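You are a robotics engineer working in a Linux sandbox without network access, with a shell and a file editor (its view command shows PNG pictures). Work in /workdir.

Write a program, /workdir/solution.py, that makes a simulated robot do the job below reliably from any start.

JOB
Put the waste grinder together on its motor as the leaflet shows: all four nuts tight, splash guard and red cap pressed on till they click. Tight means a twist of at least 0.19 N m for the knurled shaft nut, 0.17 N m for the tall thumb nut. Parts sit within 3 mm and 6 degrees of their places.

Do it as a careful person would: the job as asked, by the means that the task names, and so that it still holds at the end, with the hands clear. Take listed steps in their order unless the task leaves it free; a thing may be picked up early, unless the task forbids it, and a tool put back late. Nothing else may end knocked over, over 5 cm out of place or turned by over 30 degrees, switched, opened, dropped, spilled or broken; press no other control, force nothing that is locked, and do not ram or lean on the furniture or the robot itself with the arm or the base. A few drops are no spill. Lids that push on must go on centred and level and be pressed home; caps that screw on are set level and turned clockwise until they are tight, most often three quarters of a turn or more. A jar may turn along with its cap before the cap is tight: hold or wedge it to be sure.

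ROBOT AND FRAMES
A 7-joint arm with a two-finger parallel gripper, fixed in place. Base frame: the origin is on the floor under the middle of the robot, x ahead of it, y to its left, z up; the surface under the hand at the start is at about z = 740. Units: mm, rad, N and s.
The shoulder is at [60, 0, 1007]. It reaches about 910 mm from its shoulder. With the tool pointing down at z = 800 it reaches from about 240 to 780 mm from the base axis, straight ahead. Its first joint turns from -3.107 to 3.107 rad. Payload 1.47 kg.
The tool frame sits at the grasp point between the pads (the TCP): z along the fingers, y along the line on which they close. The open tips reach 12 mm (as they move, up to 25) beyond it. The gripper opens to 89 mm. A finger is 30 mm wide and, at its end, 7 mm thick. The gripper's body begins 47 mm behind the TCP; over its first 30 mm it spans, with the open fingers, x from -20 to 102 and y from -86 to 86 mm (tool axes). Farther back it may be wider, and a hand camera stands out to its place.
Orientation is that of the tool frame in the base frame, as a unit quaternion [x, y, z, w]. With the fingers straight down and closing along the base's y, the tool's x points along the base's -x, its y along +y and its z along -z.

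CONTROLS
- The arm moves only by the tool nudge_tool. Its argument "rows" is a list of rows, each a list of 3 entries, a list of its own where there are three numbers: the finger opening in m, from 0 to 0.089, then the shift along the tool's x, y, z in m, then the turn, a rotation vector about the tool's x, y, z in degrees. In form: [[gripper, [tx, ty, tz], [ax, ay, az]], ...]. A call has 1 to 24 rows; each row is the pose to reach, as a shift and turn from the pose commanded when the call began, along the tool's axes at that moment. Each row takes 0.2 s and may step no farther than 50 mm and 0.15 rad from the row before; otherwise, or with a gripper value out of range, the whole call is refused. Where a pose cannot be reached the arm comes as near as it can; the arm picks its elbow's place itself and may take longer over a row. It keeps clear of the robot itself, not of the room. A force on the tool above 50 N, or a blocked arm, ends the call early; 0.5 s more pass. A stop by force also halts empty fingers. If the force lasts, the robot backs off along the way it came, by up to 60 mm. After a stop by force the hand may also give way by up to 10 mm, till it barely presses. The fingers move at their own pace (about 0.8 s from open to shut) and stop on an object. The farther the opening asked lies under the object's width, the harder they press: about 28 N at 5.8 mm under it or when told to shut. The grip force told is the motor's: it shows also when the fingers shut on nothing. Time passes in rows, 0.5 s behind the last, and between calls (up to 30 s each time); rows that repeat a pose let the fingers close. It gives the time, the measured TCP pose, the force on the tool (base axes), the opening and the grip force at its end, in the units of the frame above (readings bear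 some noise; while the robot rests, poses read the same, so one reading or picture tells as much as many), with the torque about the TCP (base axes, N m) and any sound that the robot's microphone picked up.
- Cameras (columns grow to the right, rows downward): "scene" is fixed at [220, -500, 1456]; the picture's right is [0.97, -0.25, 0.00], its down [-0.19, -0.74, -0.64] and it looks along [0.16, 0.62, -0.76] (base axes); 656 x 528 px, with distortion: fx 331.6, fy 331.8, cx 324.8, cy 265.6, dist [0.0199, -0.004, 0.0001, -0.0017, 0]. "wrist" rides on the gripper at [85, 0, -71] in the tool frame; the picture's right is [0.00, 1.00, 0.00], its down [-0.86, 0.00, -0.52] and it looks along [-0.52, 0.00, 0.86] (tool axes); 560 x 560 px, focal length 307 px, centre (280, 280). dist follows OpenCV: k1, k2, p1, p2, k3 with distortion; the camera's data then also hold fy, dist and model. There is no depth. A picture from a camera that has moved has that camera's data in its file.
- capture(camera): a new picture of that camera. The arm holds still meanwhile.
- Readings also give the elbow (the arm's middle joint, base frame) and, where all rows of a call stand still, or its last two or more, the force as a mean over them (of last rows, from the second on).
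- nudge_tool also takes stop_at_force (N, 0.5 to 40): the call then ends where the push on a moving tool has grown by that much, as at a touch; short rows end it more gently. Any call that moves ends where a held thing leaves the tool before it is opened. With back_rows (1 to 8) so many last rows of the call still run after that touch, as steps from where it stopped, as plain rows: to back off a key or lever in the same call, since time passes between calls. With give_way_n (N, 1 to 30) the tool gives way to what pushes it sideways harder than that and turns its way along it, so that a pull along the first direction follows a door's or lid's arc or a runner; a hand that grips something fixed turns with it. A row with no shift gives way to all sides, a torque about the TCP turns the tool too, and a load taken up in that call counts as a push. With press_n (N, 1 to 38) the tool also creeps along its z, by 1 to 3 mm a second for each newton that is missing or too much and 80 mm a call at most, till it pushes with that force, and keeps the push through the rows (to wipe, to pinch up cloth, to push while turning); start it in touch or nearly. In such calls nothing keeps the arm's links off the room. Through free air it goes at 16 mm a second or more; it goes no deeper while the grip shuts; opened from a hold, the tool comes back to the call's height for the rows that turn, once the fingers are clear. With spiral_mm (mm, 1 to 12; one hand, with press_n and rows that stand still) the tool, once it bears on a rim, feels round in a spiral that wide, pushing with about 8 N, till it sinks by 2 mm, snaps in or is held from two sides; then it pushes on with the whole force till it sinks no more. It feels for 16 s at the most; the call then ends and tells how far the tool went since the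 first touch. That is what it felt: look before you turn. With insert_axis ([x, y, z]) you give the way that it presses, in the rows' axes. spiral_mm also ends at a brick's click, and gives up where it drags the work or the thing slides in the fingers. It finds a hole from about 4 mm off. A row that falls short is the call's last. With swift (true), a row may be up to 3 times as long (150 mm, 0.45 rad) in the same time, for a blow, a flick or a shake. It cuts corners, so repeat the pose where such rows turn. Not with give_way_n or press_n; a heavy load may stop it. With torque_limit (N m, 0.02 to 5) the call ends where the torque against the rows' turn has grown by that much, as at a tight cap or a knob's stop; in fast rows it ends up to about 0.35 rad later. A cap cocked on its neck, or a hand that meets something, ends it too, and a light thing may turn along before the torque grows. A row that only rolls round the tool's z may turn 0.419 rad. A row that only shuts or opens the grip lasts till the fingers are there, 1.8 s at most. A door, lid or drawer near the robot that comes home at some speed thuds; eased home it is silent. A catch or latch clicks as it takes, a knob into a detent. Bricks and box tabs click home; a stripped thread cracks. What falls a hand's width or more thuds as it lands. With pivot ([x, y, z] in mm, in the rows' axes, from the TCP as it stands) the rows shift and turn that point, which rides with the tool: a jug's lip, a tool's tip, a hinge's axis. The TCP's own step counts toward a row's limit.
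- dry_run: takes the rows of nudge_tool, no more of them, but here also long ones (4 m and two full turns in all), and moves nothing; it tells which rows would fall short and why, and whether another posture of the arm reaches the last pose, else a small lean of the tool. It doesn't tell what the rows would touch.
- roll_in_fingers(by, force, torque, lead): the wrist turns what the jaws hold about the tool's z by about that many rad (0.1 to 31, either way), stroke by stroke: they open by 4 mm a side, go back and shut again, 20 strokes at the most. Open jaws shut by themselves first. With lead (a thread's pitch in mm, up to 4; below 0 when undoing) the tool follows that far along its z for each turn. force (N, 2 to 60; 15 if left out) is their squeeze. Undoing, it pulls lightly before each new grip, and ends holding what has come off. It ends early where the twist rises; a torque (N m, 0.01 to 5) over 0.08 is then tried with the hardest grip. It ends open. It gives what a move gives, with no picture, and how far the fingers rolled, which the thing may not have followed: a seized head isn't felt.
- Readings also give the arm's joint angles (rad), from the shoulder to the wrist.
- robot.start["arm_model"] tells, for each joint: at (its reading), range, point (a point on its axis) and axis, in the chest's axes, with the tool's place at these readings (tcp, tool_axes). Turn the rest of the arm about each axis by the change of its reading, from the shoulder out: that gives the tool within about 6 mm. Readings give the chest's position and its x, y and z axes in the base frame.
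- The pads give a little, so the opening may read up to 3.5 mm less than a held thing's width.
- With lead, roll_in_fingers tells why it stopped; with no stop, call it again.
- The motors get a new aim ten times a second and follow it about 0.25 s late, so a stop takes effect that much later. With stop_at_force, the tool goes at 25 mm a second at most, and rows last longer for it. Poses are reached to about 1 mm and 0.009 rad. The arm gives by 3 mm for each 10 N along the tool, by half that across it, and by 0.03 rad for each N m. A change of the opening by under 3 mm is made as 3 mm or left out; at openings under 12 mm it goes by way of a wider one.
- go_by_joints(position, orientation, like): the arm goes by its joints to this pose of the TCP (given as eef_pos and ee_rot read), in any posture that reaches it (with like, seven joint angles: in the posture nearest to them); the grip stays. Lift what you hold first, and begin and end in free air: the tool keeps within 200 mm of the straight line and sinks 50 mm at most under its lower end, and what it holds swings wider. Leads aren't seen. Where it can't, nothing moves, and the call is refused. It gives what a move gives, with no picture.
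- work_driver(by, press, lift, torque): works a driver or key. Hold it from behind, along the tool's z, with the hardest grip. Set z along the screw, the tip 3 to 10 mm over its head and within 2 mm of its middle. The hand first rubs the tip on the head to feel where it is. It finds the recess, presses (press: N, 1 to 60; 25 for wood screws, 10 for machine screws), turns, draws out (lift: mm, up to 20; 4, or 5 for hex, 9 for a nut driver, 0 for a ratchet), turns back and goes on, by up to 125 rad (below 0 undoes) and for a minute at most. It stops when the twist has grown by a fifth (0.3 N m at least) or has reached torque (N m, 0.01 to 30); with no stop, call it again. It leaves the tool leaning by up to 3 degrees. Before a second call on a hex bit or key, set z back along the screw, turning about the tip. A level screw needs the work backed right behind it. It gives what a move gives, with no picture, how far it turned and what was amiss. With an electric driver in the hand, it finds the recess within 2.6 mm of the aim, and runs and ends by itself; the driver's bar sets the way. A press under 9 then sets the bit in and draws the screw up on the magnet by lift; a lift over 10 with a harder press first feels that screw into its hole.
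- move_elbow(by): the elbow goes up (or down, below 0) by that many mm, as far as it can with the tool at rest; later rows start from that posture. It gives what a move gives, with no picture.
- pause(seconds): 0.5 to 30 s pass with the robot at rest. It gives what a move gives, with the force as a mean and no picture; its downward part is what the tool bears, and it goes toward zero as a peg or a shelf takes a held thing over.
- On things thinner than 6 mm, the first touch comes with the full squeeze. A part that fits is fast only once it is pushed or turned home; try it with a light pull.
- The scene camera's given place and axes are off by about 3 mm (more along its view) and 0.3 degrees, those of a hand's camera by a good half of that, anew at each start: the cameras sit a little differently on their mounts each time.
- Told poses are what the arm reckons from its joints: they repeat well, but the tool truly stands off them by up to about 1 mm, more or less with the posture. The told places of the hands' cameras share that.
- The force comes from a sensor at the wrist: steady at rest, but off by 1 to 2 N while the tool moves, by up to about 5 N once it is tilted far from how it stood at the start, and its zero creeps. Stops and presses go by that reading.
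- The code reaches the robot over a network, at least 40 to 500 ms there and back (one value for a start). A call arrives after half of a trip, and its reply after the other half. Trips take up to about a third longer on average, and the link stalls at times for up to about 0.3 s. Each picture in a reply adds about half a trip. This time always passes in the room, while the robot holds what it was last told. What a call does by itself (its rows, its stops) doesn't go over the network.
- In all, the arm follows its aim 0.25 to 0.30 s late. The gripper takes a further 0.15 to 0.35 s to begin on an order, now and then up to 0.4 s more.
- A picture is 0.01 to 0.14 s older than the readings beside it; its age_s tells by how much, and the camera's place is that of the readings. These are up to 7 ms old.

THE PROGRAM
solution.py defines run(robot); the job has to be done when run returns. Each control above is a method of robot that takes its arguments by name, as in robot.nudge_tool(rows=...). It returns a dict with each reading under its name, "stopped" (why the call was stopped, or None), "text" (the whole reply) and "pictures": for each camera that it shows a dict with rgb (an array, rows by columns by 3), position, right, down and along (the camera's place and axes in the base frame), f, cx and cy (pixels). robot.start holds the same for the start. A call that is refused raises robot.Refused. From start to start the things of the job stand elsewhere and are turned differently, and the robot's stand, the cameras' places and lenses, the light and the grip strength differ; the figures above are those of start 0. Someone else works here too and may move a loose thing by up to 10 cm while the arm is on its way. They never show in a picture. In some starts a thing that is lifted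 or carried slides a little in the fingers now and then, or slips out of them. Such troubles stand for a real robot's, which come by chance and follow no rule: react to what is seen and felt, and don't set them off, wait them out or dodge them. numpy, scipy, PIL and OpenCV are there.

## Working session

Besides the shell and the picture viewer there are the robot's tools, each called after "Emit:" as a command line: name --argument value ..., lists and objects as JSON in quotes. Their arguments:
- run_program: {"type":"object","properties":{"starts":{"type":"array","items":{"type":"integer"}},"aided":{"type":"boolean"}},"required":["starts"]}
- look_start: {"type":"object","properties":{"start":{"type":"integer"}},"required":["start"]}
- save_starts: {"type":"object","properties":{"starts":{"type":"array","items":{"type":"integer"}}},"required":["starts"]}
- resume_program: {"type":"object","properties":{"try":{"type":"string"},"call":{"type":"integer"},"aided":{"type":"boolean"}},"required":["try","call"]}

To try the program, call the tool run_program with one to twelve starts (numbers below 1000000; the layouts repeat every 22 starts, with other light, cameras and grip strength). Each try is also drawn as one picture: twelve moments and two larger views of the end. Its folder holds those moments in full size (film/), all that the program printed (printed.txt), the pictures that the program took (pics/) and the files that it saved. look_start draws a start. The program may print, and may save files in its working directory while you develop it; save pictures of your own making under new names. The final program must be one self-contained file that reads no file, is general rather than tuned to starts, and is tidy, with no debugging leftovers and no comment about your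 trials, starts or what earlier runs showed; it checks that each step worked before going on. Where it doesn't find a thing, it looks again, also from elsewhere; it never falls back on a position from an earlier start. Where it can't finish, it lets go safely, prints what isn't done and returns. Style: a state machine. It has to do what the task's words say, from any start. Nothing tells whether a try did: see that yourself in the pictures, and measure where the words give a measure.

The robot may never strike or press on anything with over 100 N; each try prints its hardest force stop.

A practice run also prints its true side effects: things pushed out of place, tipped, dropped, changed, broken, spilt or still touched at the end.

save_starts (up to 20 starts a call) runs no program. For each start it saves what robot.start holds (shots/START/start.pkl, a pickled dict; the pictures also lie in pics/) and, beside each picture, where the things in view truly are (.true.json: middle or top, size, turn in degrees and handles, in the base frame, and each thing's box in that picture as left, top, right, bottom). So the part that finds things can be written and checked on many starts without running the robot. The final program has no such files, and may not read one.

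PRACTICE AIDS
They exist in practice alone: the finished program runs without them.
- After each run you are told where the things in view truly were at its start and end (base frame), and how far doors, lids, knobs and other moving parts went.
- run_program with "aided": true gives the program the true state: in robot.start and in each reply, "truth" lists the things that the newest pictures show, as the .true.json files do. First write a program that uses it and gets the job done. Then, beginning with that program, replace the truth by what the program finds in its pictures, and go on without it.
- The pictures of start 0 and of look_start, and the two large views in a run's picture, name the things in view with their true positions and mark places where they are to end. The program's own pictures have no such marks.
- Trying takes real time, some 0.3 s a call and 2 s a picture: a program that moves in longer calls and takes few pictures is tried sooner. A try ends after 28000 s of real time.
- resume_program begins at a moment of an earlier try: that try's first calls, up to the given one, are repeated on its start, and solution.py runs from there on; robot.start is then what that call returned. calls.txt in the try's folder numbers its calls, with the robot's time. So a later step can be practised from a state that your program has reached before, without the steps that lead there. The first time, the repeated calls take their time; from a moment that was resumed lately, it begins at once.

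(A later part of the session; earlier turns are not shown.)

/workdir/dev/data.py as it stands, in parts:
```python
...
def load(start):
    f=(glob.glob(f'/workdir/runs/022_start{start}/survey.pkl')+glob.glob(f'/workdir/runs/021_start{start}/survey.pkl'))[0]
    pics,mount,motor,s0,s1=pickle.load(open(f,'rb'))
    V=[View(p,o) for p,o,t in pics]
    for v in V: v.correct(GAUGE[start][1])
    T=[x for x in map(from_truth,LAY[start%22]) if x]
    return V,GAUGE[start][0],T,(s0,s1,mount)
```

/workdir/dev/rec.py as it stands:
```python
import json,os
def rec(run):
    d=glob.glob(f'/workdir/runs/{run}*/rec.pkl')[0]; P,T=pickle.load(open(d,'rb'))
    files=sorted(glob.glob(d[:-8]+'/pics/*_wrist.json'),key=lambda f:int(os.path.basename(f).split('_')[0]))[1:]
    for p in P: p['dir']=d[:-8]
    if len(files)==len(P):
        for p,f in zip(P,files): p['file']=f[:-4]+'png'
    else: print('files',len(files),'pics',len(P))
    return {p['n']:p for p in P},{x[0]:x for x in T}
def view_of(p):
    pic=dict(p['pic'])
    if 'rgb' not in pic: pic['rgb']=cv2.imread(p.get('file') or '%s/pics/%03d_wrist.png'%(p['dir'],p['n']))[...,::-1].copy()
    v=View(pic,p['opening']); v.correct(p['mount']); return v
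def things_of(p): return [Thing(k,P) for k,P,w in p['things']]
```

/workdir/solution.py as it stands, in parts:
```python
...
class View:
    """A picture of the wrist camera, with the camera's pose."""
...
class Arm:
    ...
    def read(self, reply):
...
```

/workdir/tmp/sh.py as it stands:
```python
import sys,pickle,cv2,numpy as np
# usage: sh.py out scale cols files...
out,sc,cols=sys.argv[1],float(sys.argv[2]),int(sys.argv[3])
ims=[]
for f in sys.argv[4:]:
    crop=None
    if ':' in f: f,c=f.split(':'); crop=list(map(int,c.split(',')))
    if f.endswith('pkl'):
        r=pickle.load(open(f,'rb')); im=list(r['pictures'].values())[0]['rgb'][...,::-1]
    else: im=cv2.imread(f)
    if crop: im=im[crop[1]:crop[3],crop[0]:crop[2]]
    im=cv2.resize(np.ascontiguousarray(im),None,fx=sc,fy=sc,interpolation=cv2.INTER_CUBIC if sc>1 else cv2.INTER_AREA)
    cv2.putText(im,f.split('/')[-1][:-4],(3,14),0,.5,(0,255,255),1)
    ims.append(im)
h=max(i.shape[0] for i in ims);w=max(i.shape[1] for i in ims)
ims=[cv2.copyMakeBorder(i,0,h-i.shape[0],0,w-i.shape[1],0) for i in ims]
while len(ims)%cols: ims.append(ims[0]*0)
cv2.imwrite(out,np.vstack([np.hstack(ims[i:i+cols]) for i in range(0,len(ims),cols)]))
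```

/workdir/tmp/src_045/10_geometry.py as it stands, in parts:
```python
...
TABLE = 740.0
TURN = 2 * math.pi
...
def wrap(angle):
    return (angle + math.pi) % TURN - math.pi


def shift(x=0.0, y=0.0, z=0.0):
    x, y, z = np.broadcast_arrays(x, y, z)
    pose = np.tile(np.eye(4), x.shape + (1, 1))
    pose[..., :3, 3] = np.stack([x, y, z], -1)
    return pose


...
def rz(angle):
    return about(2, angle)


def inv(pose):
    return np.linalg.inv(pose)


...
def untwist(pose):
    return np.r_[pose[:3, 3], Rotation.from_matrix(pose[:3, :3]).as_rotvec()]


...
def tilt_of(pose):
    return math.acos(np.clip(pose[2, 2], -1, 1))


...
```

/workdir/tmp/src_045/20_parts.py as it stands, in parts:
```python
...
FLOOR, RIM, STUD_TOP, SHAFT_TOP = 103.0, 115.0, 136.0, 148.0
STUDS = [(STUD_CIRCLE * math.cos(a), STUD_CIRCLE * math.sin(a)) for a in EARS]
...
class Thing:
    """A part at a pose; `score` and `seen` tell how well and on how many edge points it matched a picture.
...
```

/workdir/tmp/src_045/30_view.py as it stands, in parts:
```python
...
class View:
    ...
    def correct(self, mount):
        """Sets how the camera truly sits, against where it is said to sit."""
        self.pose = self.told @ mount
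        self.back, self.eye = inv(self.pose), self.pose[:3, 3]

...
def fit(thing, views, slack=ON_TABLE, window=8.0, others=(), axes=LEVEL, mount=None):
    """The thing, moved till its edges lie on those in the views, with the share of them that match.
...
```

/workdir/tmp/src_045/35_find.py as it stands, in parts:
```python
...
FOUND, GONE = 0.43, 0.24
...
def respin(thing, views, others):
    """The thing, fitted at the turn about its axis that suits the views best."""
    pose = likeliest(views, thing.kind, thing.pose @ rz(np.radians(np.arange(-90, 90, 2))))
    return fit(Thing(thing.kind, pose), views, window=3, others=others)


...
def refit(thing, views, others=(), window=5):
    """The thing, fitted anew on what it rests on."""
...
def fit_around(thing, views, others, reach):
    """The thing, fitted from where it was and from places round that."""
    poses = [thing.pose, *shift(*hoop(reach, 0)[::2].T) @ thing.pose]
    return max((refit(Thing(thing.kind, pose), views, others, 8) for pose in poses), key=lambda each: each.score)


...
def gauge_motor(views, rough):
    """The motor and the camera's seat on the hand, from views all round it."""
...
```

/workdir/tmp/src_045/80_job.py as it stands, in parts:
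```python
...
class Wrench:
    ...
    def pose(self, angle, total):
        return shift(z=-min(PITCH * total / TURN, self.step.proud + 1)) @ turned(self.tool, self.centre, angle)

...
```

View /workdir/tmp/a.png

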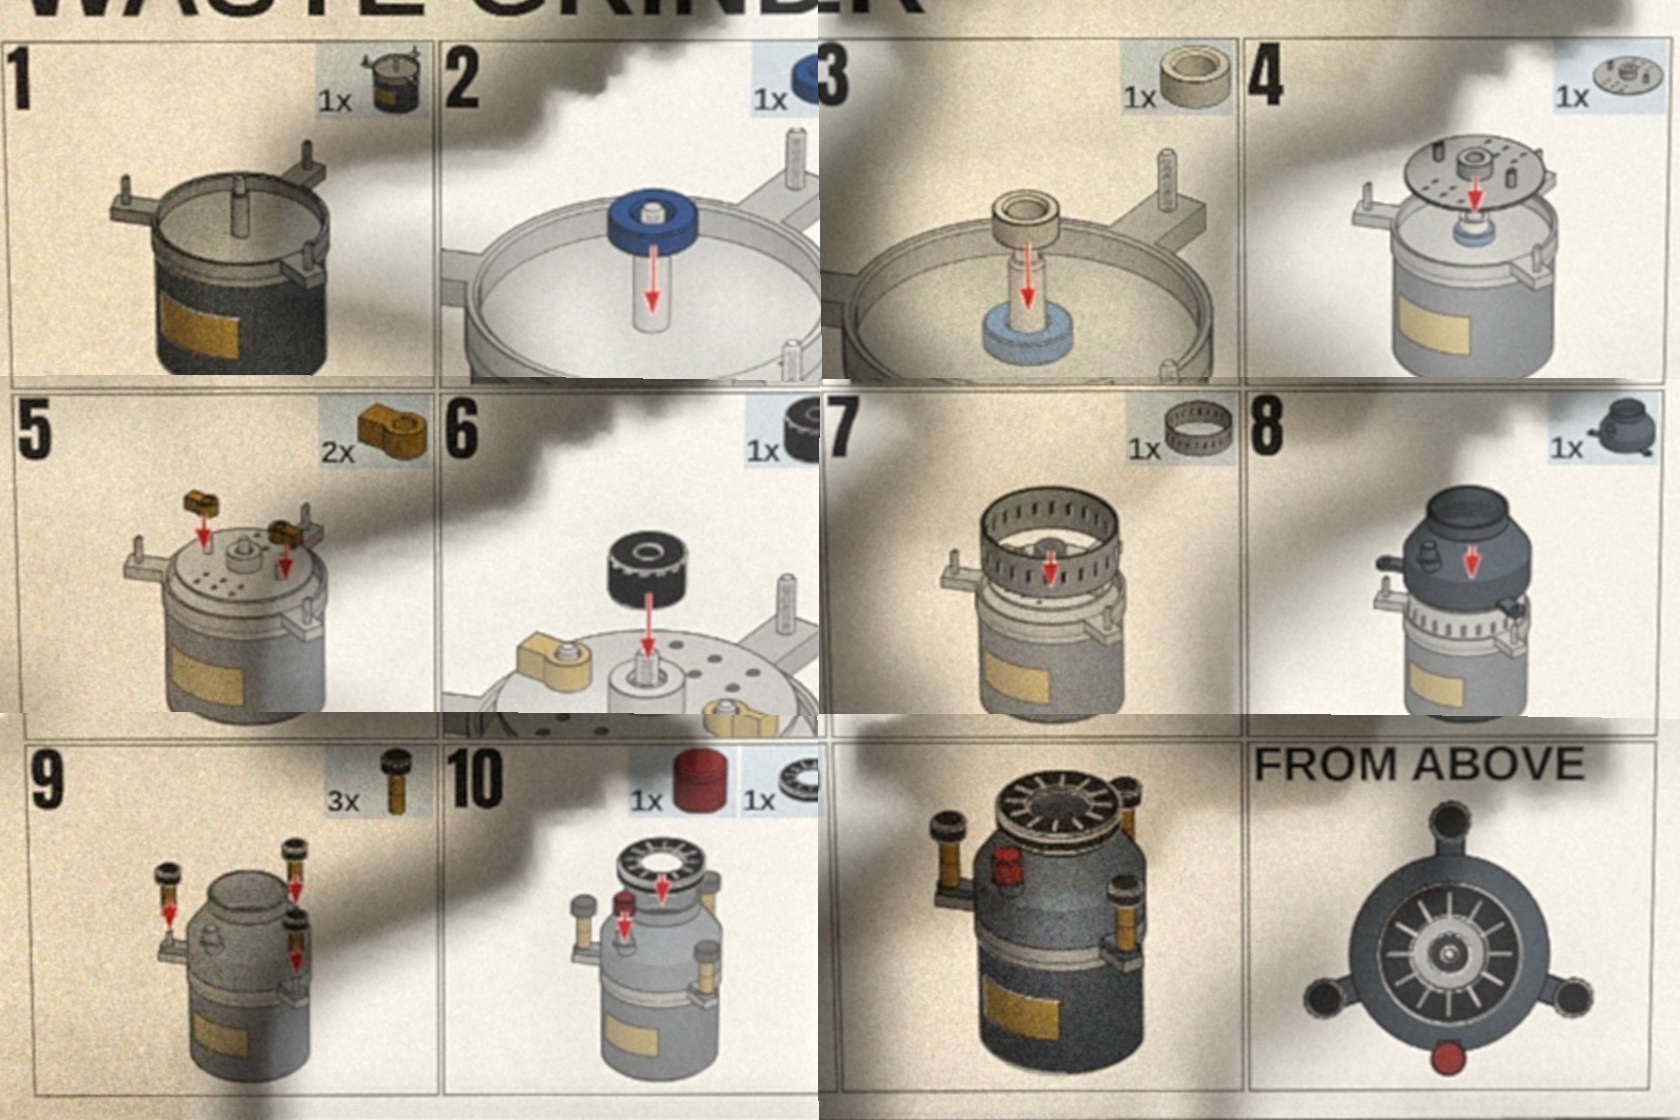

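View /workdir/tmp/b.png

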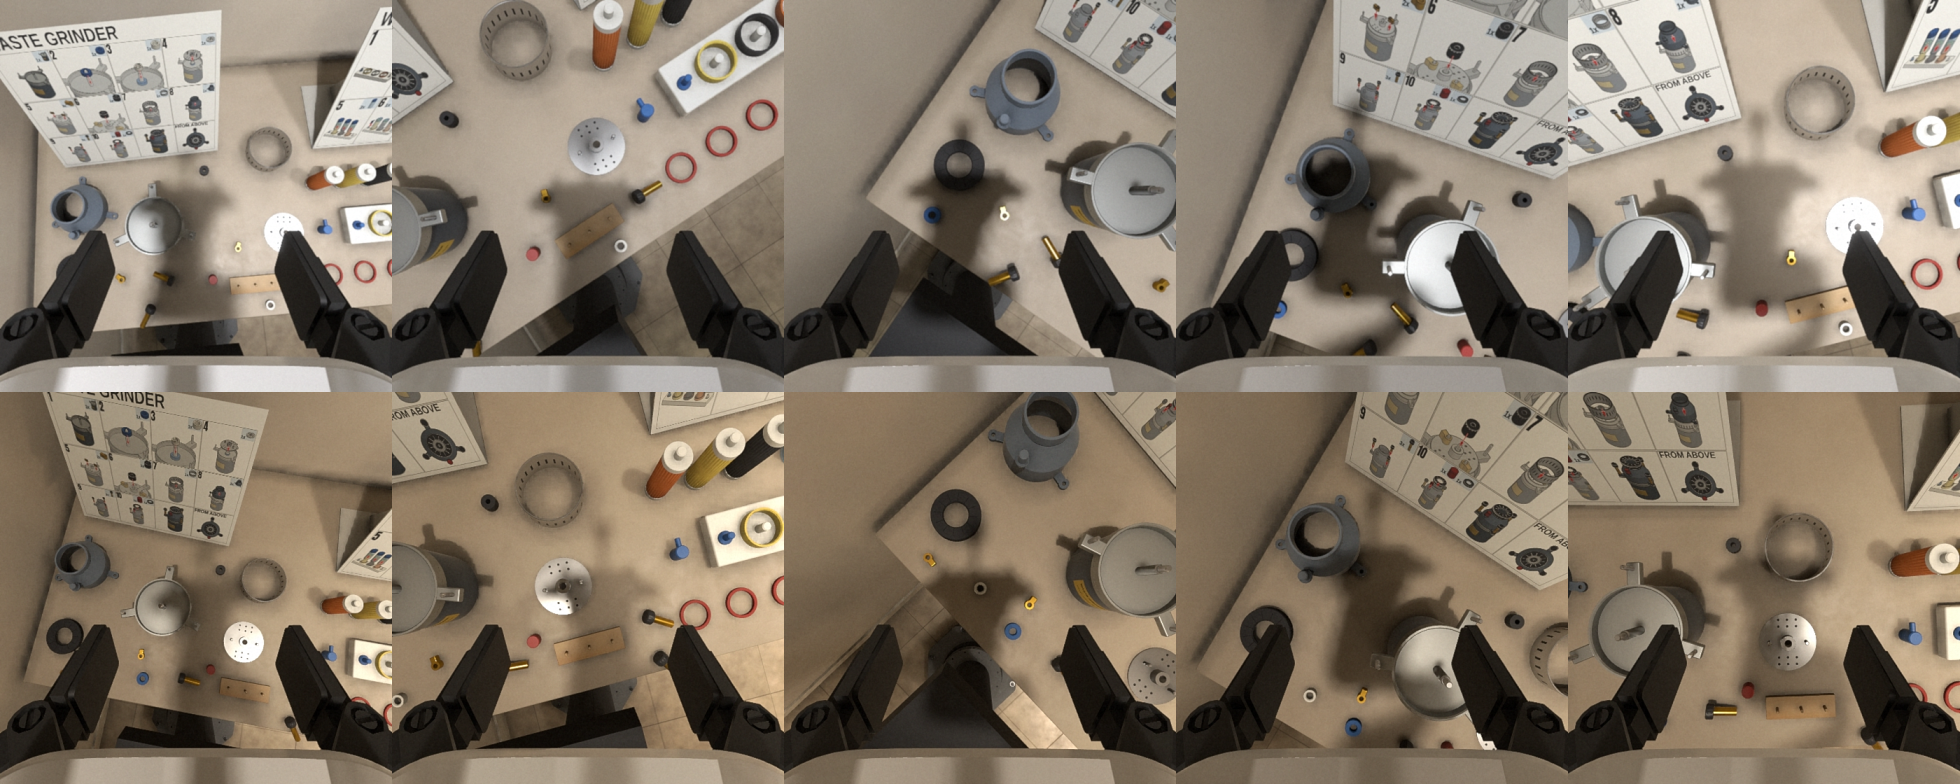

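```bash
cd /workdir && for r in 185 179; do ls runs/046_start$r/pics | grep png | sed 's/_wrist.png//' | tr '\n' ' '; echo; done; ls runs/046_start179/film
```

```text
000_scene.png 000 004 006 009 011 014 016 019 022 024 026 028 031 033 035 038 040 044 047 058 065 070 073 085 092 096 099 110 116 120 123 135 141 145 147 155 159 161 169 173 175 183 187 189 197 202 206 208 216 220 222 230 234 236 243 248 250 257 261 264 274 280 284 286 293 298 300 311 389 392 403 408 413 415 425 431 435 437 452 456 458 468 588 590 607 611 613 626 744 746 763 768 770 780 867 869 878 902 904 912 
000_scene.png 000 003 006 009 011 014 016 019 022 024 026 029 031 033 036 038 040 044 047 059 065 070 073 084 090 095 098 1001 1003 1005 1007 1009 1011 1013 1015 1017 1019 1021 1023 1025 1027 1029 1031 1033 1036 1038 1040 1042 1044 1046 1048 1050 1052 1054 1056 1058 1060 1062 1064 1066 1068 1070 1072 1074 1076 1078 1080 1083 1085 1087 1089 1091 1093 1095 1097 1099 109 1101 1103 1105 1107 1109 1111 1113 1115 1117 111 1120 1122 113 116 118 120 122 124 1256 1258 1268 126 1291 1293 1303 130 132 140 146 150 153 166 171 176 178 185 190 192 202 207 212 214 225 337 339 350 355 359 361 372 377 382 384 398 403 405 417 534 536 551 555 558 569 697 699 716 720 722 734 749 751 753 755 757 759 761 763 765 768 770 772 774 776 778 780 782 784 786 788 790 792 794 796 798 800 802 805 807 809 811 813 815 817 819 821 823 825 827 829 831 833 835 837 839 842 844 846 848 850 852 854 856 858 860 862 864 866 868 870 872 874 876 879 881 883 885 887 889 891 893 895 897 899 901 903 905 907 909 911 913 916 918 920 922 924 926 928 930 932 934 936 938 940 942 944 946 948 950 953 955 957 959 961 963 965 967 969 971 973 975 977 979 981 983 985 987 990 993 995 997 999 
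00_0s.png
01_87s.png
02_150s.png
03_255s.png
04_398s.png
05_611s.png
06_840s.png
07_1092s.png
08_1372s.png
09_1754s.png
10_2181s.png
11_2572s.png
```

```bash
cd /workdir && P=runs/046_start185/pics; python3 tmp/sh.py tmp/a.png 0.85 5 $(for n in 096 116 120 123 135 141 147 155 159 173 187 202 216 230 243 248 261 274 280 300; do echo $P/${n}_wrist.png:120,130,440,420; done); P=runs/046_start179/pics;  python3 tmp/sh.py tmp/b.png 0.6 4 $(for n in 417 534 551 569 697 716 720 722 734 757 1120 1122; do echo $P/${n}_wrist.png; done)
```

```text
(no output)
```

View /workdir/tmp/a.png

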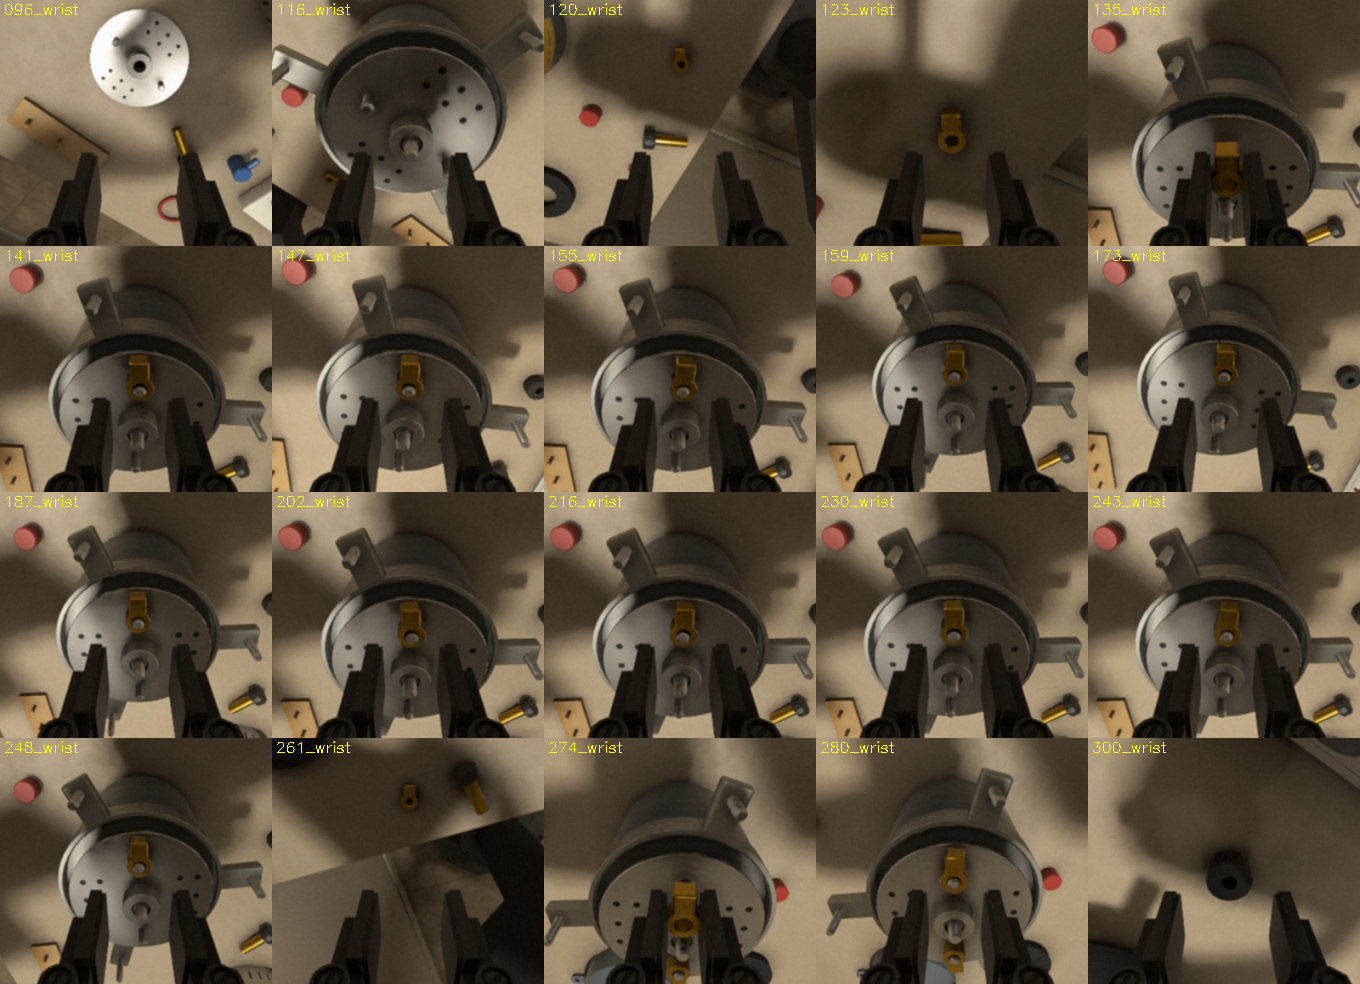

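View /workdir/tmp/b.png

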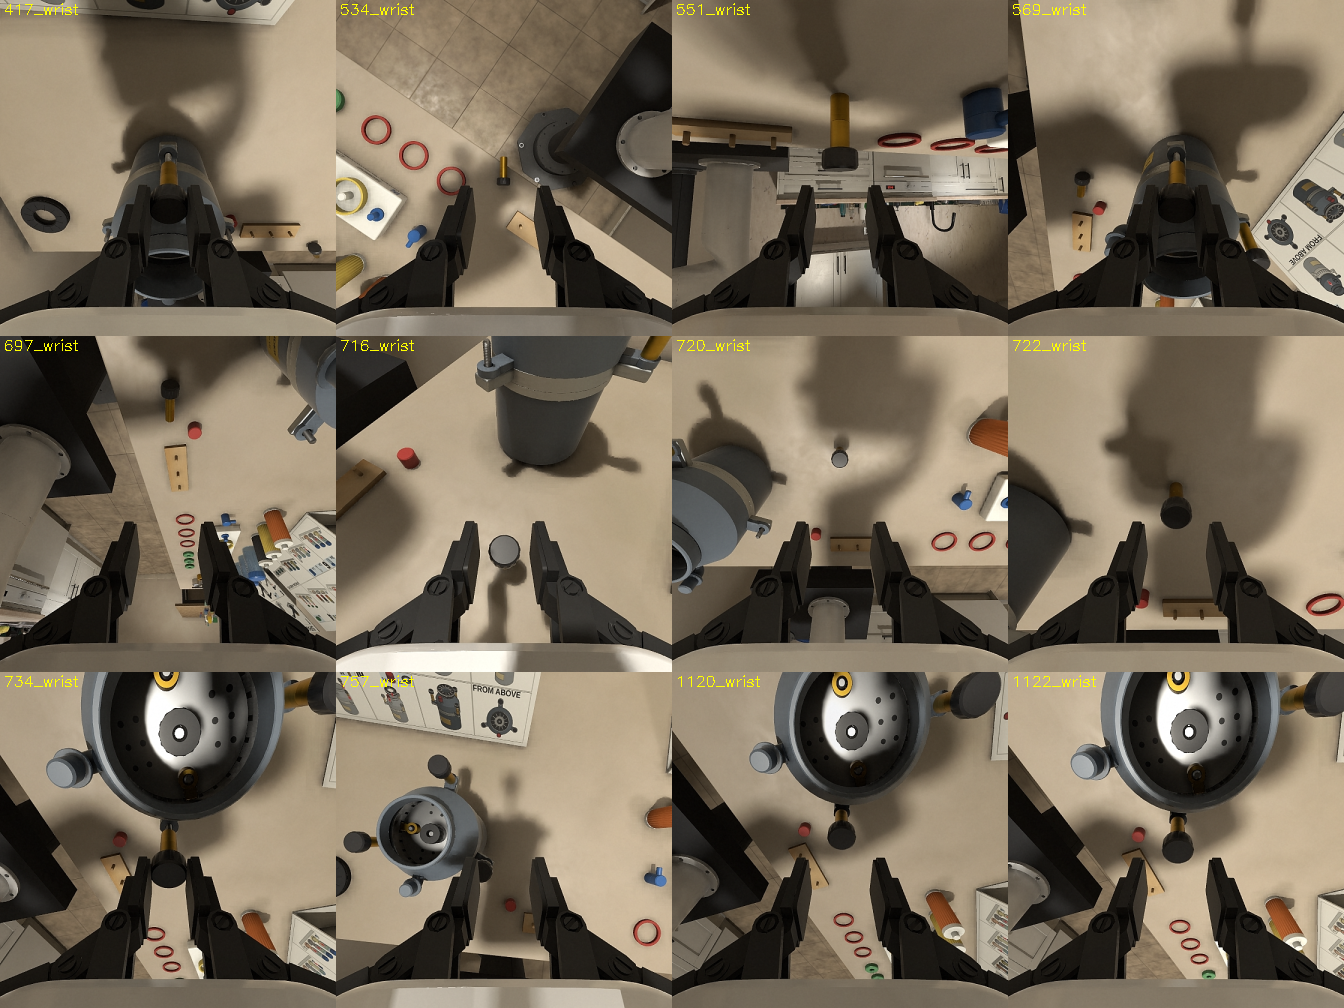

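```bash
cd /workdir && cat dev/lib.py | head -30; cat runs/046_start185/pics/141_wrist.json | head -c 700; cat > tmp/v1.py <<'E'
exec(open('/workdir/solution.py').read())
import json,sys
def V(run,n,opening):
    j=json.load(open(f'/workdir/runs/{run}/pics/{n:03d}_wrist.json'))
    j['rgb']=cv2.imread(f'/workdir/runs/{run}/pics/{n:03d}_wrist.png')[...,::-1].copy()
    return View(j,opening)
E
```

```text
import glob,pickle,sys,time
exec(''.join(open(f).read() for f in sorted(glob.glob('/workdir/src/*.py'))))
exec(open('/workdir/dev/aid.py').read())
np.set_printoptions(precision=2,suppress=True,linewidth=170)
LAY=pickle.load(open('/workdir/tmp/lay.pkl','rb'))
exec(open('/workdir/dev/rec.py').read())
{"position": [260.5, 568.3, 996.8], "right": [0.6579, 0.753, -0.0006], "down": [0.6454, -0.5635, 0.5157], "along": [0.388, -0.3397, -0.8568], "f": 307.1, "cx": 280.0, "cy": 280.0, "age_s": 0.031}
```

```bash
cd /workdir && cat > tmp/v2.py <<'E'
exec(open('/workdir/tmp/v1.py').read())
np.set_printoptions(precision=2,suppress=True,linewidth=170)
run='046_start185'
views=[V(run,n,89) for n in (14,16,19)]
rough=shift(349,490.5,TABLE)@rz(math.radians(45))
motor,mount=gauge_motor(views,rough)
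print('motor',motor.pose[:3,3],math.degrees(motor.heading),motor.score,untwist(mount))
plate=Thing('plate',motor.pose@shift(z=122)@rz(TURN/4+0.05))
for n in (116,135,141,145,147,155,159,161,169,173,175,183,187,189,197,202,206,208,216,220,222,230,234,236,243,248,250,257,274,280,284,286,293,311):
    v=V(run,n,36 if n not in (135,274) else 16); v.correct(mount)
    p=respin(fit(plate,[v],(3,3,0.03,1e-4,1e-4,0.04),4,[motor]),[v],[motor])
    h=(math.degrees(p.heading-motor.heading)-90+90)%180-90
    out=f'{n} plate {h:.1f} ({p.score:.2f}) off {(p.pose-plate.pose)[:2,3]}'
    P=shift(*p.pose[:3,3])@rz(motor.heading+TURN/4+math.radians(h))
    for side in (0,math.pi):
        lug=Thing('lug',P@rz(side)@shift(33,0,3))
        s=refit(lug,[v],[motor,p],6)
        if s.score>0.3: out+=f' | lug{side:.0f} rel {math.degrees(wrap(s.heading-lug.heading)):.1f} ({s.score:.2f},{s.seen}) at {(inv(lug.pose)@s.pose)[:2,3]}'
    print(out)
E
time python3 tmp/v2.py
```

```text
motor [348.41 490.43 740.  ] 45.0086754034156 0.5397514803772696 [-0.65 -0.37 -2.27 -0.01 -0.   -0.  ]
116 plate 3.3 (0.63) off [0.26 1.23]
135 plate 3.9 (0.52) off [0.54 0.33] | lug0 rel 11.6 (0.33,63) at [-0.48 -2.43] | lug3 rel -4.3 (0.59,11) at [-23.28   7.29]
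141 plate 2.2 (0.57) off [-0.23  0.72] | lug0 rel 5.6 (0.59,73) at [-0.58 -0.66]
145 plate 1.7 (0.55) off [-0.33  0.52] | lug0 rel 5.4 (0.63,74) at [-0.47 -0.37]
147 plate 2.3 (0.55) off [-0.34  0.89] | lug0 rel 4.7 (0.59,72) at [-0.78 -0.87]
155 plate -0.1 (0.56) off [0.55 0.77] | lug0 rel 0.7 (0.59,79) at [-0.83  0.06]
159 plate 0.2 (0.59) off [0.02 0.97] | lug0 rel 0.2 (0.58,71) at [-1.01 -0.52]
161 plate -0.1 (0.58) off [-0.19  1.02] | lug0 rel 0.5 (0.63,72) at [-1.21 -0.35]
169 plate 0.6 (0.56) off [-0.16  1.07] | lug0 rel 5.5 (0.60,70) at [-0.8  -1.02]
173 plate 0.3 (0.60) off [-0.02  0.87] | lug0 rel 6.0 (0.63,73) at [-0.98 -0.91]
175 plate 0.4 (0.56) off [-0.02  0.96] | lug0 rel 6.3 (0.61,73) at [-0.55 -0.79]
183 plate -2.0 (0.58) off [-0.36  1.07] | lug0 rel 3.5 (0.62,76) at [-1.37 -0.68] | lug3 rel 135.2 (0.33,44) at [ 18.56 -20.39]
187 plate -2.6 (0.59) off [0.13 0.65] | lug0 rel -2.1 (0.60,71) at [-1.07  0.46]
189 plate -2.3 (0.55) off [0.52 0.38] | lug0 rel -2.1 (0.60,74) at [-0.62  0.27]
197 plate 20.8 (0.42) off [0.76 0.01] | lug0 rel -9.1 (0.44,65) at [-21.51  -5.93] | lug3 rel 166.7 (0.53,49) at [23.68  6.96]
202 plate -3.8 (0.55) off [-0.23  1.03] | lug0 rel 6.8 (0.63,71) at [-0.36  0.49]
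206 plate -3.6 (0.61) off [-0.44  0.97] | lug0 rel 7.4 (0.65,74) at [-0.51  0.07]
208 plate -3.8 (0.56) off [-0.18  0.86] | lug0 rel 5.6 (0.60,73) at [-0.7   0.37]
216 plate -4.1 (0.58) off [-0.35  0.93] | lug0 rel -1.1 (0.60,79) at [-0.48 -0.36]
220 plate -3.9 (0.61) off [-0.23  0.95] | lug0 rel 1.7 (0.62,74) at [-0.56 -0.58]
222 plate -4.2 (0.57) off [-0.02  0.91] | lug0 rel -1.1 (0.57,74) at [-0.76  0.45]
230 plate -4.3 (0.57) off [-0.14  0.81] | lug0 rel 6.1 (0.62,74) at [-0.4  -0.08]
234 plate -3.9 (0.61) off [-0.46  0.71] | lug0 rel 2.6 (0.63,74) at [-0.62  0.43]
236 plate -4.3 (0.58) off [-0.24  1.02] | lug0 rel 2.3 (0.58,76) at [-0.39 -0.07]
243 plate -4.3 (0.57) off [-0.2   1.14] | lug0 rel -3.6 (0.61,76) at [-1.39  0.11]
248 plate -4.4 (0.61) off [-0.12  0.85] | lug0 rel 1.5 (0.63,71) at [-0.19 -0.69]
250 plate -4.5 (0.59) off [-0.16  0.88] | lug0 rel -2.5 (0.62,73) at [-1.1  -0.56]
257 plate -5.4 (0.55) off [0.25 0.66] | lug0 rel 5.4 (0.60,73) at [-0.18 -0.29]
274 plate -5.2 (0.48) off [0.14 0.08] | lug0 rel 5.3 (0.80,55) at [ 0.12 -0.78] | lug3 rel 1.3 (0.65,35) at [-19.88   0.13]
280 plate -4.5 (0.58) off [ 0.42 -0.13] | lug0 rel 5.3 (0.80,66) at [ 1.12 -0.15] | lug3 rel -3.8 (0.71,79) at [-0.75  0.01]
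284 plate -4.5 (0.62) off [-0.09  1.12] | lug0 rel 2.8 (0.69,79) at [-0.17 -0.38] | lug3 rel -4.0 (0.74,61) at [-0.07 -0.1 ]
286 plate -4.6 (0.59) off [0.39 1.01] | lug0 rel 2.8 (0.64,79) at [ 0.19 -0.2 ] | lug3 rel -3.4 (0.73,61) at [-0.38 -0.2 ]
293 plate -4.8 (0.59) off [0.29 0.95] | lug0 rel 2.2 (0.68,74) at [ 0.06 -0.12] | lug3 rel -2.4 (0.73,61) at [-0.08  0.65]
311 plate -4.2 (0.51) off [0.37 0.68] | lug0 rel 1.0 (0.62,79) at [-0.77 -0.15] | lug3 rel -72.6 (0.30,48) at [-9.82 19.79]
real	0m11.131s
user	0m10.784s
sys	0m0.575s
```

```bash
cd /workdir && awk '$1>=669 && $1<=696' runs/046_start179/calls.txt | tr '\n' ';'; echo; cat > tmp/v3.py <<'E'
exec(open('/workdir/tmp/v1.py').read())
np.set_printoptions(precision=2,suppress=True,linewidth=170)
run='046_start179'
views=[V(run,n,89) for n in (14,16,19)]
rough=shift(493,150,TABLE)
motor,mount=gauge_motor(views,rough)
print('motor',motor.pose[:3,3],math.degrees(motor.heading),motor.score,untwist(mount))
hop=Thing('hopper',motor.pose@shift(z=RIM))
end=shift(493,141.5,TABLE+RIM)@rz(math.radians(-6))
for n in (372,377,382,384,398,403,405,417,534,555,558,569,697,716,720,722,734,749,751,753,755,757,759,761,763,765,1120,1122):
    v=V(run,n,41 if n<740 or n>1118 else 35); v.correct(mount)
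    fs=[fit(Thing('hopper',p),[v],(3,3,0.03,1e-4,1e-4,0.04),w,[motor]) for p in (hop.pose,end) for w in (4,10)]
    print(n,' | '.join(f'{s.pose[:2,3]} {math.degrees(s.heading):.1f} ({s.score:.2f},{s.seen})' for s in fs))
E
time python3 tmp/v3.py
```

```text
669 1259.3 s capture;670 1261.0 s nudge_tool;671 1262.4 s nudge_tool;672 1263.8 s nudge_tool;673 1265.5 s nudge_tool;674 1266.7 s nudge_tool;675 1268.1 s nudge_tool;676 1269.6 s nudge_tool;677 1271.8 s nudge_tool;678 1273.7 s nudge_tool;679 1277.7 s nudge_tool;680 1277.9 s capture;681 1279.3 s nudge_tool;682 1281.0 s nudge_tool;683 1282.2 s nudge_tool;684 1299.7 s nudge_tool;685 1300.7 s nudge_tool;686 1301.9 s nudge_tool;687 1319.3 s nudge_tool;688 1320.2 s nudge_tool;689 1321.4 s nudge_tool;690 1322.7 s nudge_tool;691 1324.1 s nudge_tool;692 1325.3 s nudge_tool;693 1326.3 s nudge_tool;694 1328.5 s go_by_joints;695 1328.8 s capture;696 1330.7 s go_by_joints;
motor [491.95 151.46 740.  ] 0.13007968111390936 0.6689919786117698 [ 0.67  0.74 -0.37 -0.   -0.   -0.  ]
372 [491.55 152.12] -0.3 (0.19,760) | [491.22 151.78] -0.1 (0.17,752) | [492.87 141.17] -7.0 (0.09,790) | [492.64 143.7 ] -6.2 (0.11,788)
377 [491.62 151.82] 0.2 (0.68,710) | [491.63 151.81] 0.2 (0.68,709) | [492.73 141.78] -5.3 (0.19,728) | [492.25 143.61] -6.6 (0.20,723)
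382 [491.97 151.47] 0.1 (0.00,0) | [491.97 151.47] 0.1 (0.00,0) | [493.  141.5] -6.0 (0.00,0) | [493.  141.5] -6.0 (0.00,0)
384 [491.97 151.47] 0.1 (0.00,0) | [491.97 151.47] 0.1 (0.00,0) | [493.  141.5] -6.0 (0.00,0) | [493.  141.5] -6.0 (0.00,0)
398 [491.97 151.47] 0.1 (0.00,0) | [491.97 151.47] 0.1 (0.00,0) | [493.  141.5] -6.0 (0.00,0) | [493.  141.5] -6.0 (0.00,0)
403 [492.76 155.14] -0.0 (0.95,29) | [492.84 155.1 ] -0.0 (0.96,28) | [495.27 138.29] -8.4 (0.44,96) | [495.19 138.32] -8.3 (0.45,97)
405 [491.97 151.47] 0.1 (0.00,0) | [491.97 151.47] 0.1 (0.00,0) | [493.  141.5] -6.0 (0.00,0) | [493.  141.5] -6.0 (0.00,0)
417 [490.3  151.79] -0.1 (0.51,356) | [490.3  151.74] 0.0 (0.50,354) | [491.86 142.25] -5.8 (0.26,430) | [491.   142.37] -5.8 (0.27,418)
534 [491.97 151.47] 0.1 (0.00,0) | [491.97 151.47] 0.1 (0.00,0) | [493.  141.5] -6.0 (0.00,0) | [493.  141.5] -6.0 (0.00,0)
555 [492.56 153.04] 0.3 (0.58,28) | [492.95 155.36] 0.1 (0.94,24) | [494.27 139.21] -7.5 (0.43,85) | [493.95 138.69] -7.4 (0.43,85)
558 [491.97 151.47] 0.1 (0.00,0) | [491.97 151.47] 0.1 (0.00,0) | [493.  141.5] -6.0 (0.00,0) | [493.  141.5] -6.0 (0.00,0)
569 [492.66 149.85] 0.1 (0.58,385) | [492.63 149.83] 0.2 (0.58,394) | [494.   143.88] -5.1 (0.30,360) | [493.9  144.24] -5.1 (0.31,369)
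697 [492.28 150.83] 0.3 (0.58,154) | [492.29 150.81] 0.3 (0.59,152) | [492.87 142.23] -6.7 (0.23,167) | [493.8 140.1] -8.3 (0.29,170)
716 [493.19 152.56] -0.1 (0.60,190) | [493.18 152.56] -0.1 (0.60,190) | [492.97 142.43] -5.5 (0.21,189) | [490.96 143.65] -5.0 (0.21,189)
720 [491.56 153.16] -0.3 (0.67,435) | [491.54 153.16] -0.3 (0.67,436) | [492.26 141.09] -5.6 (0.18,529) | [493.89 143.17] -6.8 (0.19,514)
722 [491.97 151.47] 0.1 (0.00,0) | [491.97 151.47] 0.1 (0.00,0) | [493.  141.5] -6.0 (0.00,0) | [493.  141.5] -6.0 (0.00,0)
734 [492.75 151.82] 0.3 (0.60,575) | [492.77 151.81] 0.3 (0.61,576) | [492.79 141.17] -6.0 (0.20,647) | [492.76 141.16] -6.0 (0.21,649)
749 [491.45 152.62] -0.8 (0.24,370) | [491.25 154.74] -2.3 (0.31,359) | [491.6 143.2] -5.7 (0.65,451) | [491.58 143.23] -5.9 (0.64,446)
751 [491.97 151.47] 0.1 (0.00,0) | [491.97 151.47] 0.1 (0.00,0) | [493.  141.5] -6.0 (0.00,0) | [493.  141.5] -6.0 (0.00,0)
753 [491.97 151.47] 0.1 (0.00,0) | [491.97 151.47] 0.1 (0.00,0) | [492.15 140.59] -6.4 (0.58,22) | [492.07 140.62] -6.5 (0.60,24)
755 [489.34 153.61] 1.4 (0.23,177) | [491.95 144.14] -3.4 (0.60,203) | [491.9 144.1] -4.7 (0.61,202) | [491.95 144.13] -6.7 (0.62,193)
757 [491.91 151.14] 0.9 (0.31,830) | [491.47 151.14] -0.1 (0.30,826) | [491.65 142.53] -6.8 (0.67,837) | [491.66 142.53] -6.8 (0.67,836)
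759 [491.71 151.23] -1.0 (0.26,886) | [492.2  147.17] -3.6 (0.31,891) | [491.32 142.5 ] -5.9 (0.69,889) | [491.32 142.51] -5.9 (0.70,891)
761 [493.29 150.31] -0.0 (0.34,261) | [492.61 145.73] -2.8 (0.40,258) | [491.32 142.26] -6.2 (0.59,251) | [491.33 142.29] -4.7 (0.58,254)
763 [492.45 150.29] -0.4 (0.22,590) | [493.73 146.54] -3.3 (0.31,558) | [491.68 142.13] -5.6 (0.65,528) | [491.67 142.16] -5.5 (0.65,531)
765 [492.34 151.2 ] -1.4 (0.24,356) | [492.16 146.93] 1.8 (0.30,352) | [491.39 142.19] -6.2 (0.70,347) | [491.4  142.21] -6.2 (0.70,348)
1120 [491.84 151.34] 1.1 (0.27,635) | [491.48 151.25] 1.1 (0.26,635) | [492.54 142.69] -6.2 (0.57,727) | [492.54 142.67] -6.2 (0.57,728)
1122 [492.13 151.12] 0.9 (0.26,602) | [492.1  151.06] 0.9 (0.27,601) | [492.58 142.86] -6.2 (0.59,678) | [492.62 142.87] -6.2 (0.58,680)
real	0m12.561s
user	0m12.449s
sys	0m0.137s
```

```bash
cd /workdir && cat > tmp/v4.py <<'E'
exec(open('/workdir/tmp/v1.py').read())
import glob,os
np.set_printoptions(precision=2,suppress=True,linewidth=170)
run='046_start179'
views=[V(run,n,89) for n in (14,16,19)]
motor,mount=gauge_motor(views,shift(493,150,TABLE))
ns=sorted(int(os.path.basename(f).split('_')[0]) for f in glob.glob(f'/workdir/runs/{run}/pics/*_wrist.png'))
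ns=[n for n in ns if 749<=n<=1117]
hop=Thing('hopper',shift(491.6,142.4,TABLE+RIM)@rz(math.radians(-6)))
mot=Thing('motor',hop.pose@shift(z=-RIM))
old=Thing('hopper',motor.pose@shift(z=RIM))
for k in (0,9,18,27):
    vs=[V(run,n,35) for n in ns[k:k+9]]
    for v in vs: v.correct(mount)
    if k==0:
        s=fit(old,vs,window=5,others=[motor]); print('follow',s.score,s.pose[:2,3],math.degrees(s.heading))
        if s.score<FOUND: s=fit_around(old,vs,[motor],14); print('around',s.score,s.pose[:2,3],math.degrees(s.heading))
    nut=Thing('thumb nut',mot.pose@shift(*STUDS[2],127.5))
    s=refit(nut,vs,[hop,mot]); 
    print(k,s.score,s.seen,(s.pose-nut.pose)[:3,3],[round(refit(nut,[v],[hop,mot]).score,2) for v in vs])
    t=fit(nut,vs,(3,3,5,0.1,0.1,1e-4),5,[hop,mot]); print('   free',t.score,(t.pose-nut.pose)[:3,3],math.degrees(tilt_of(t.pose)))
for n in (1120,1122):
    v=V(run,n,41); v.correct(mount); s=refit(nut,[v],[hop,mot],8); print(n,s.score,(s.pose-nut.pose)[:3,3])
E
time python3 tmp/v4.py; for r in 170 178 171; do ls runs/046_start$r/pics | grep png | sed 's/_wrist.png//' | sort -n | tail -32 | tr '\n' ' '; echo; done
```

```text
follow 0.25114593886527636 [492.06 151.05] -0.5660516612908013
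around 0.30817230573046756 [488.11 140.73] -8.129047706243968
0 0.6822009968043696 328 [-0.57  0.26 -0.01] [0.74, 0.0, 0.0, 0.73, 0.9, 0.66, 0.0, 0.83, 0.0]
   free 0.6891518775920101 [-0.74  0.16 -0.77] 0.42528549983908936
9 0.6749802421151756 323 [-0.72  0.18 -0.01] [0.91, 0.88, 0.69, 0.73, 0.0, 0.65, 0.0, 0.0, 0.0]
   free 0.7101820550985737 [-0.69  1.28 -0.94] 0.872268868570641
18 0.7261535249179745 320 [-0.8   0.17 -0.01] [0.8, 0.0, 0.0, 0.73, 0.65, 0.68, 0.0, 0.0, 0.0]
   free 0.7463395807184415 [-0.94  0.2  -0.84] 0.35373799938329603
27 0.6759660407926361 368 [-0.61  0.31 -0.02] [0.75, 0.0, 0.86, 0.72, 0.73, 0.68, 0.0, 0.0, 0.0]
   free 0.7031366696826681 [-0.72  1.28 -0.92] 0.7463900913270102
1120 0.6601805204197063 [-0.2   0.79 -0.  ]
1122 0.6195785754268773 [-0.01  0.99 -0.  ]
305 307 309 311 315 317 325 331 335 337 355 359 362 372 495 497 512 516 518 530 617 620 638 642 644 657 736 738 748 771 773 780 
479 481 483 488 490 499 501 503 505 507 509 511 514 516 519 521 536 540 542 552 632 634 649 653 655 666 745 747 757 779 781 790 
457 459 461 463 465 467 469 471 476 478 492 496 499 509 595 597 613 618 620 630 717 720 737 741 743 756 835 837 847 872 874 883 
real	0m17.401s
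user	0m17.354s
sys	0m0.143s
```

```bash
cd /workdir && cat > tmp/v5.py <<'E'
exec(open('/workdir/tmp/v1.py').read())
import glob,os,time
np.set_printoptions(precision=2,suppress=True,linewidth=170)
run='046_start179'
views=[V(run,n,89) for n in (14,16,19)]
motor,mount=gauge_motor(views,shift(493,150,TABLE))
ns=sorted(int(os.path.basename(f).split('_')[0]) for f in glob.glob(f'/workdir/runs/{run}/pics/*_wrist.png'))
ns=[n for n in ns if 749<=n<=1117]
hop=Thing('hopper',shift(491.6,142.4,TABLE+RIM)@rz(math.radians(-6)))
old=Thing('hopper',motor.pose@shift(z=RIM))
nuts=[Thing('thumb nut',motor.pose@shift(*STUDS[k],120)) for k in (0,1)]
inner=[Thing('ring',motor.pose@shift(z=FLOOR))]
def show(n,s): print('  ',n,round(s.score,2),s.pose[:2,3],round(math.degrees(s.heading),1),s.seen)
for k in (0,9):
    vs=[V(run,n,35) for n in ns[k:k+9]]
    for v in vs: v.correct(mount)
    for name,oth in (('all',[motor]+nuts+inner),('none',[])):
        print(k,name)
        show('true',fit(hop,vs,window=3,others=oth))
        for w in (5,10,20):
            s=fit(old,vs,window=w,others=oth); show(f'w{w}',s); show('   again',fit(s,vs,window=8,others=oth))
E
time python3 tmp/v5.py; P=runs/046_start170/pics; Q=runs/046_start178/pics; R=runs/046_start171/pics; python3 tmp/sh.py tmp/a.png 0.6 4 $P/{748,771,773,780}_wrist.png $Q/{757,779,781,790}_wrist.png runs/046_start170/film/11* runs/046_start178/film/11*
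```

```text
0 all
   true 0.62 [491.54 142.59] -5.9 3313
   w5 0.25 [492.02 151.11] -0.3 3318
      again 0.25 [492.27 149.61] -1.7 3291
   w10 0.3 [492.23 147.24] -3.4 3276
      again 0.62 [491.54 142.59] -5.8 3314
   w20 0.62 [491.55 142.59] -5.8 3318
      again 0.62 [491.54 142.59] -5.9 3310
0 none
   true 0.61 [491.53 142.52] -6.0 3624
   w5 0.25 [491.95 151.12] -0.6 3610
      again 0.26 [492.29 150.28] -1.7 3605
   w10 0.25 [492.38 148.91] -2.2 3599
      again 0.42 [492.04 143.92] -4.5 3613
   w20 0.59 [491.56 142.52] -5.0 3634
      again 0.61 [491.53 142.52] -5.9 3630
9 all
   true 0.61 [491.55 142.43] -6.2 3753
   w5 0.26 [491.69 150.33] -0.7 3746
      again 0.32 [491.92 147.02] -3.7 3747
   w10 0.29 [492.27 147.71] -3.1 3747
      again 0.61 [491.56 142.46] -6.1 3732
   w20 0.61 [491.56 142.45] -6.1 3752
      again 0.61 [491.54 142.42] -6.2 3755
9 none
   true 0.6 [491.54 142.38] -6.2 4092
   w5 0.26 [491.71 150.51] -0.6 4100
      again 0.28 [492.19 148.38] -2.4 4109
   w10 0.28 [492.35 148.64] -2.1 4103
      again 0.33 [491.96 145.53] -4.5 4106
   w20 0.58 [491.56 142.5 ] -5.8 4110
      again 0.6 [491.53 142.37] -6.3 4088
real	0m29.490s
user	0m29.429s
sys	0m0.071s
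```

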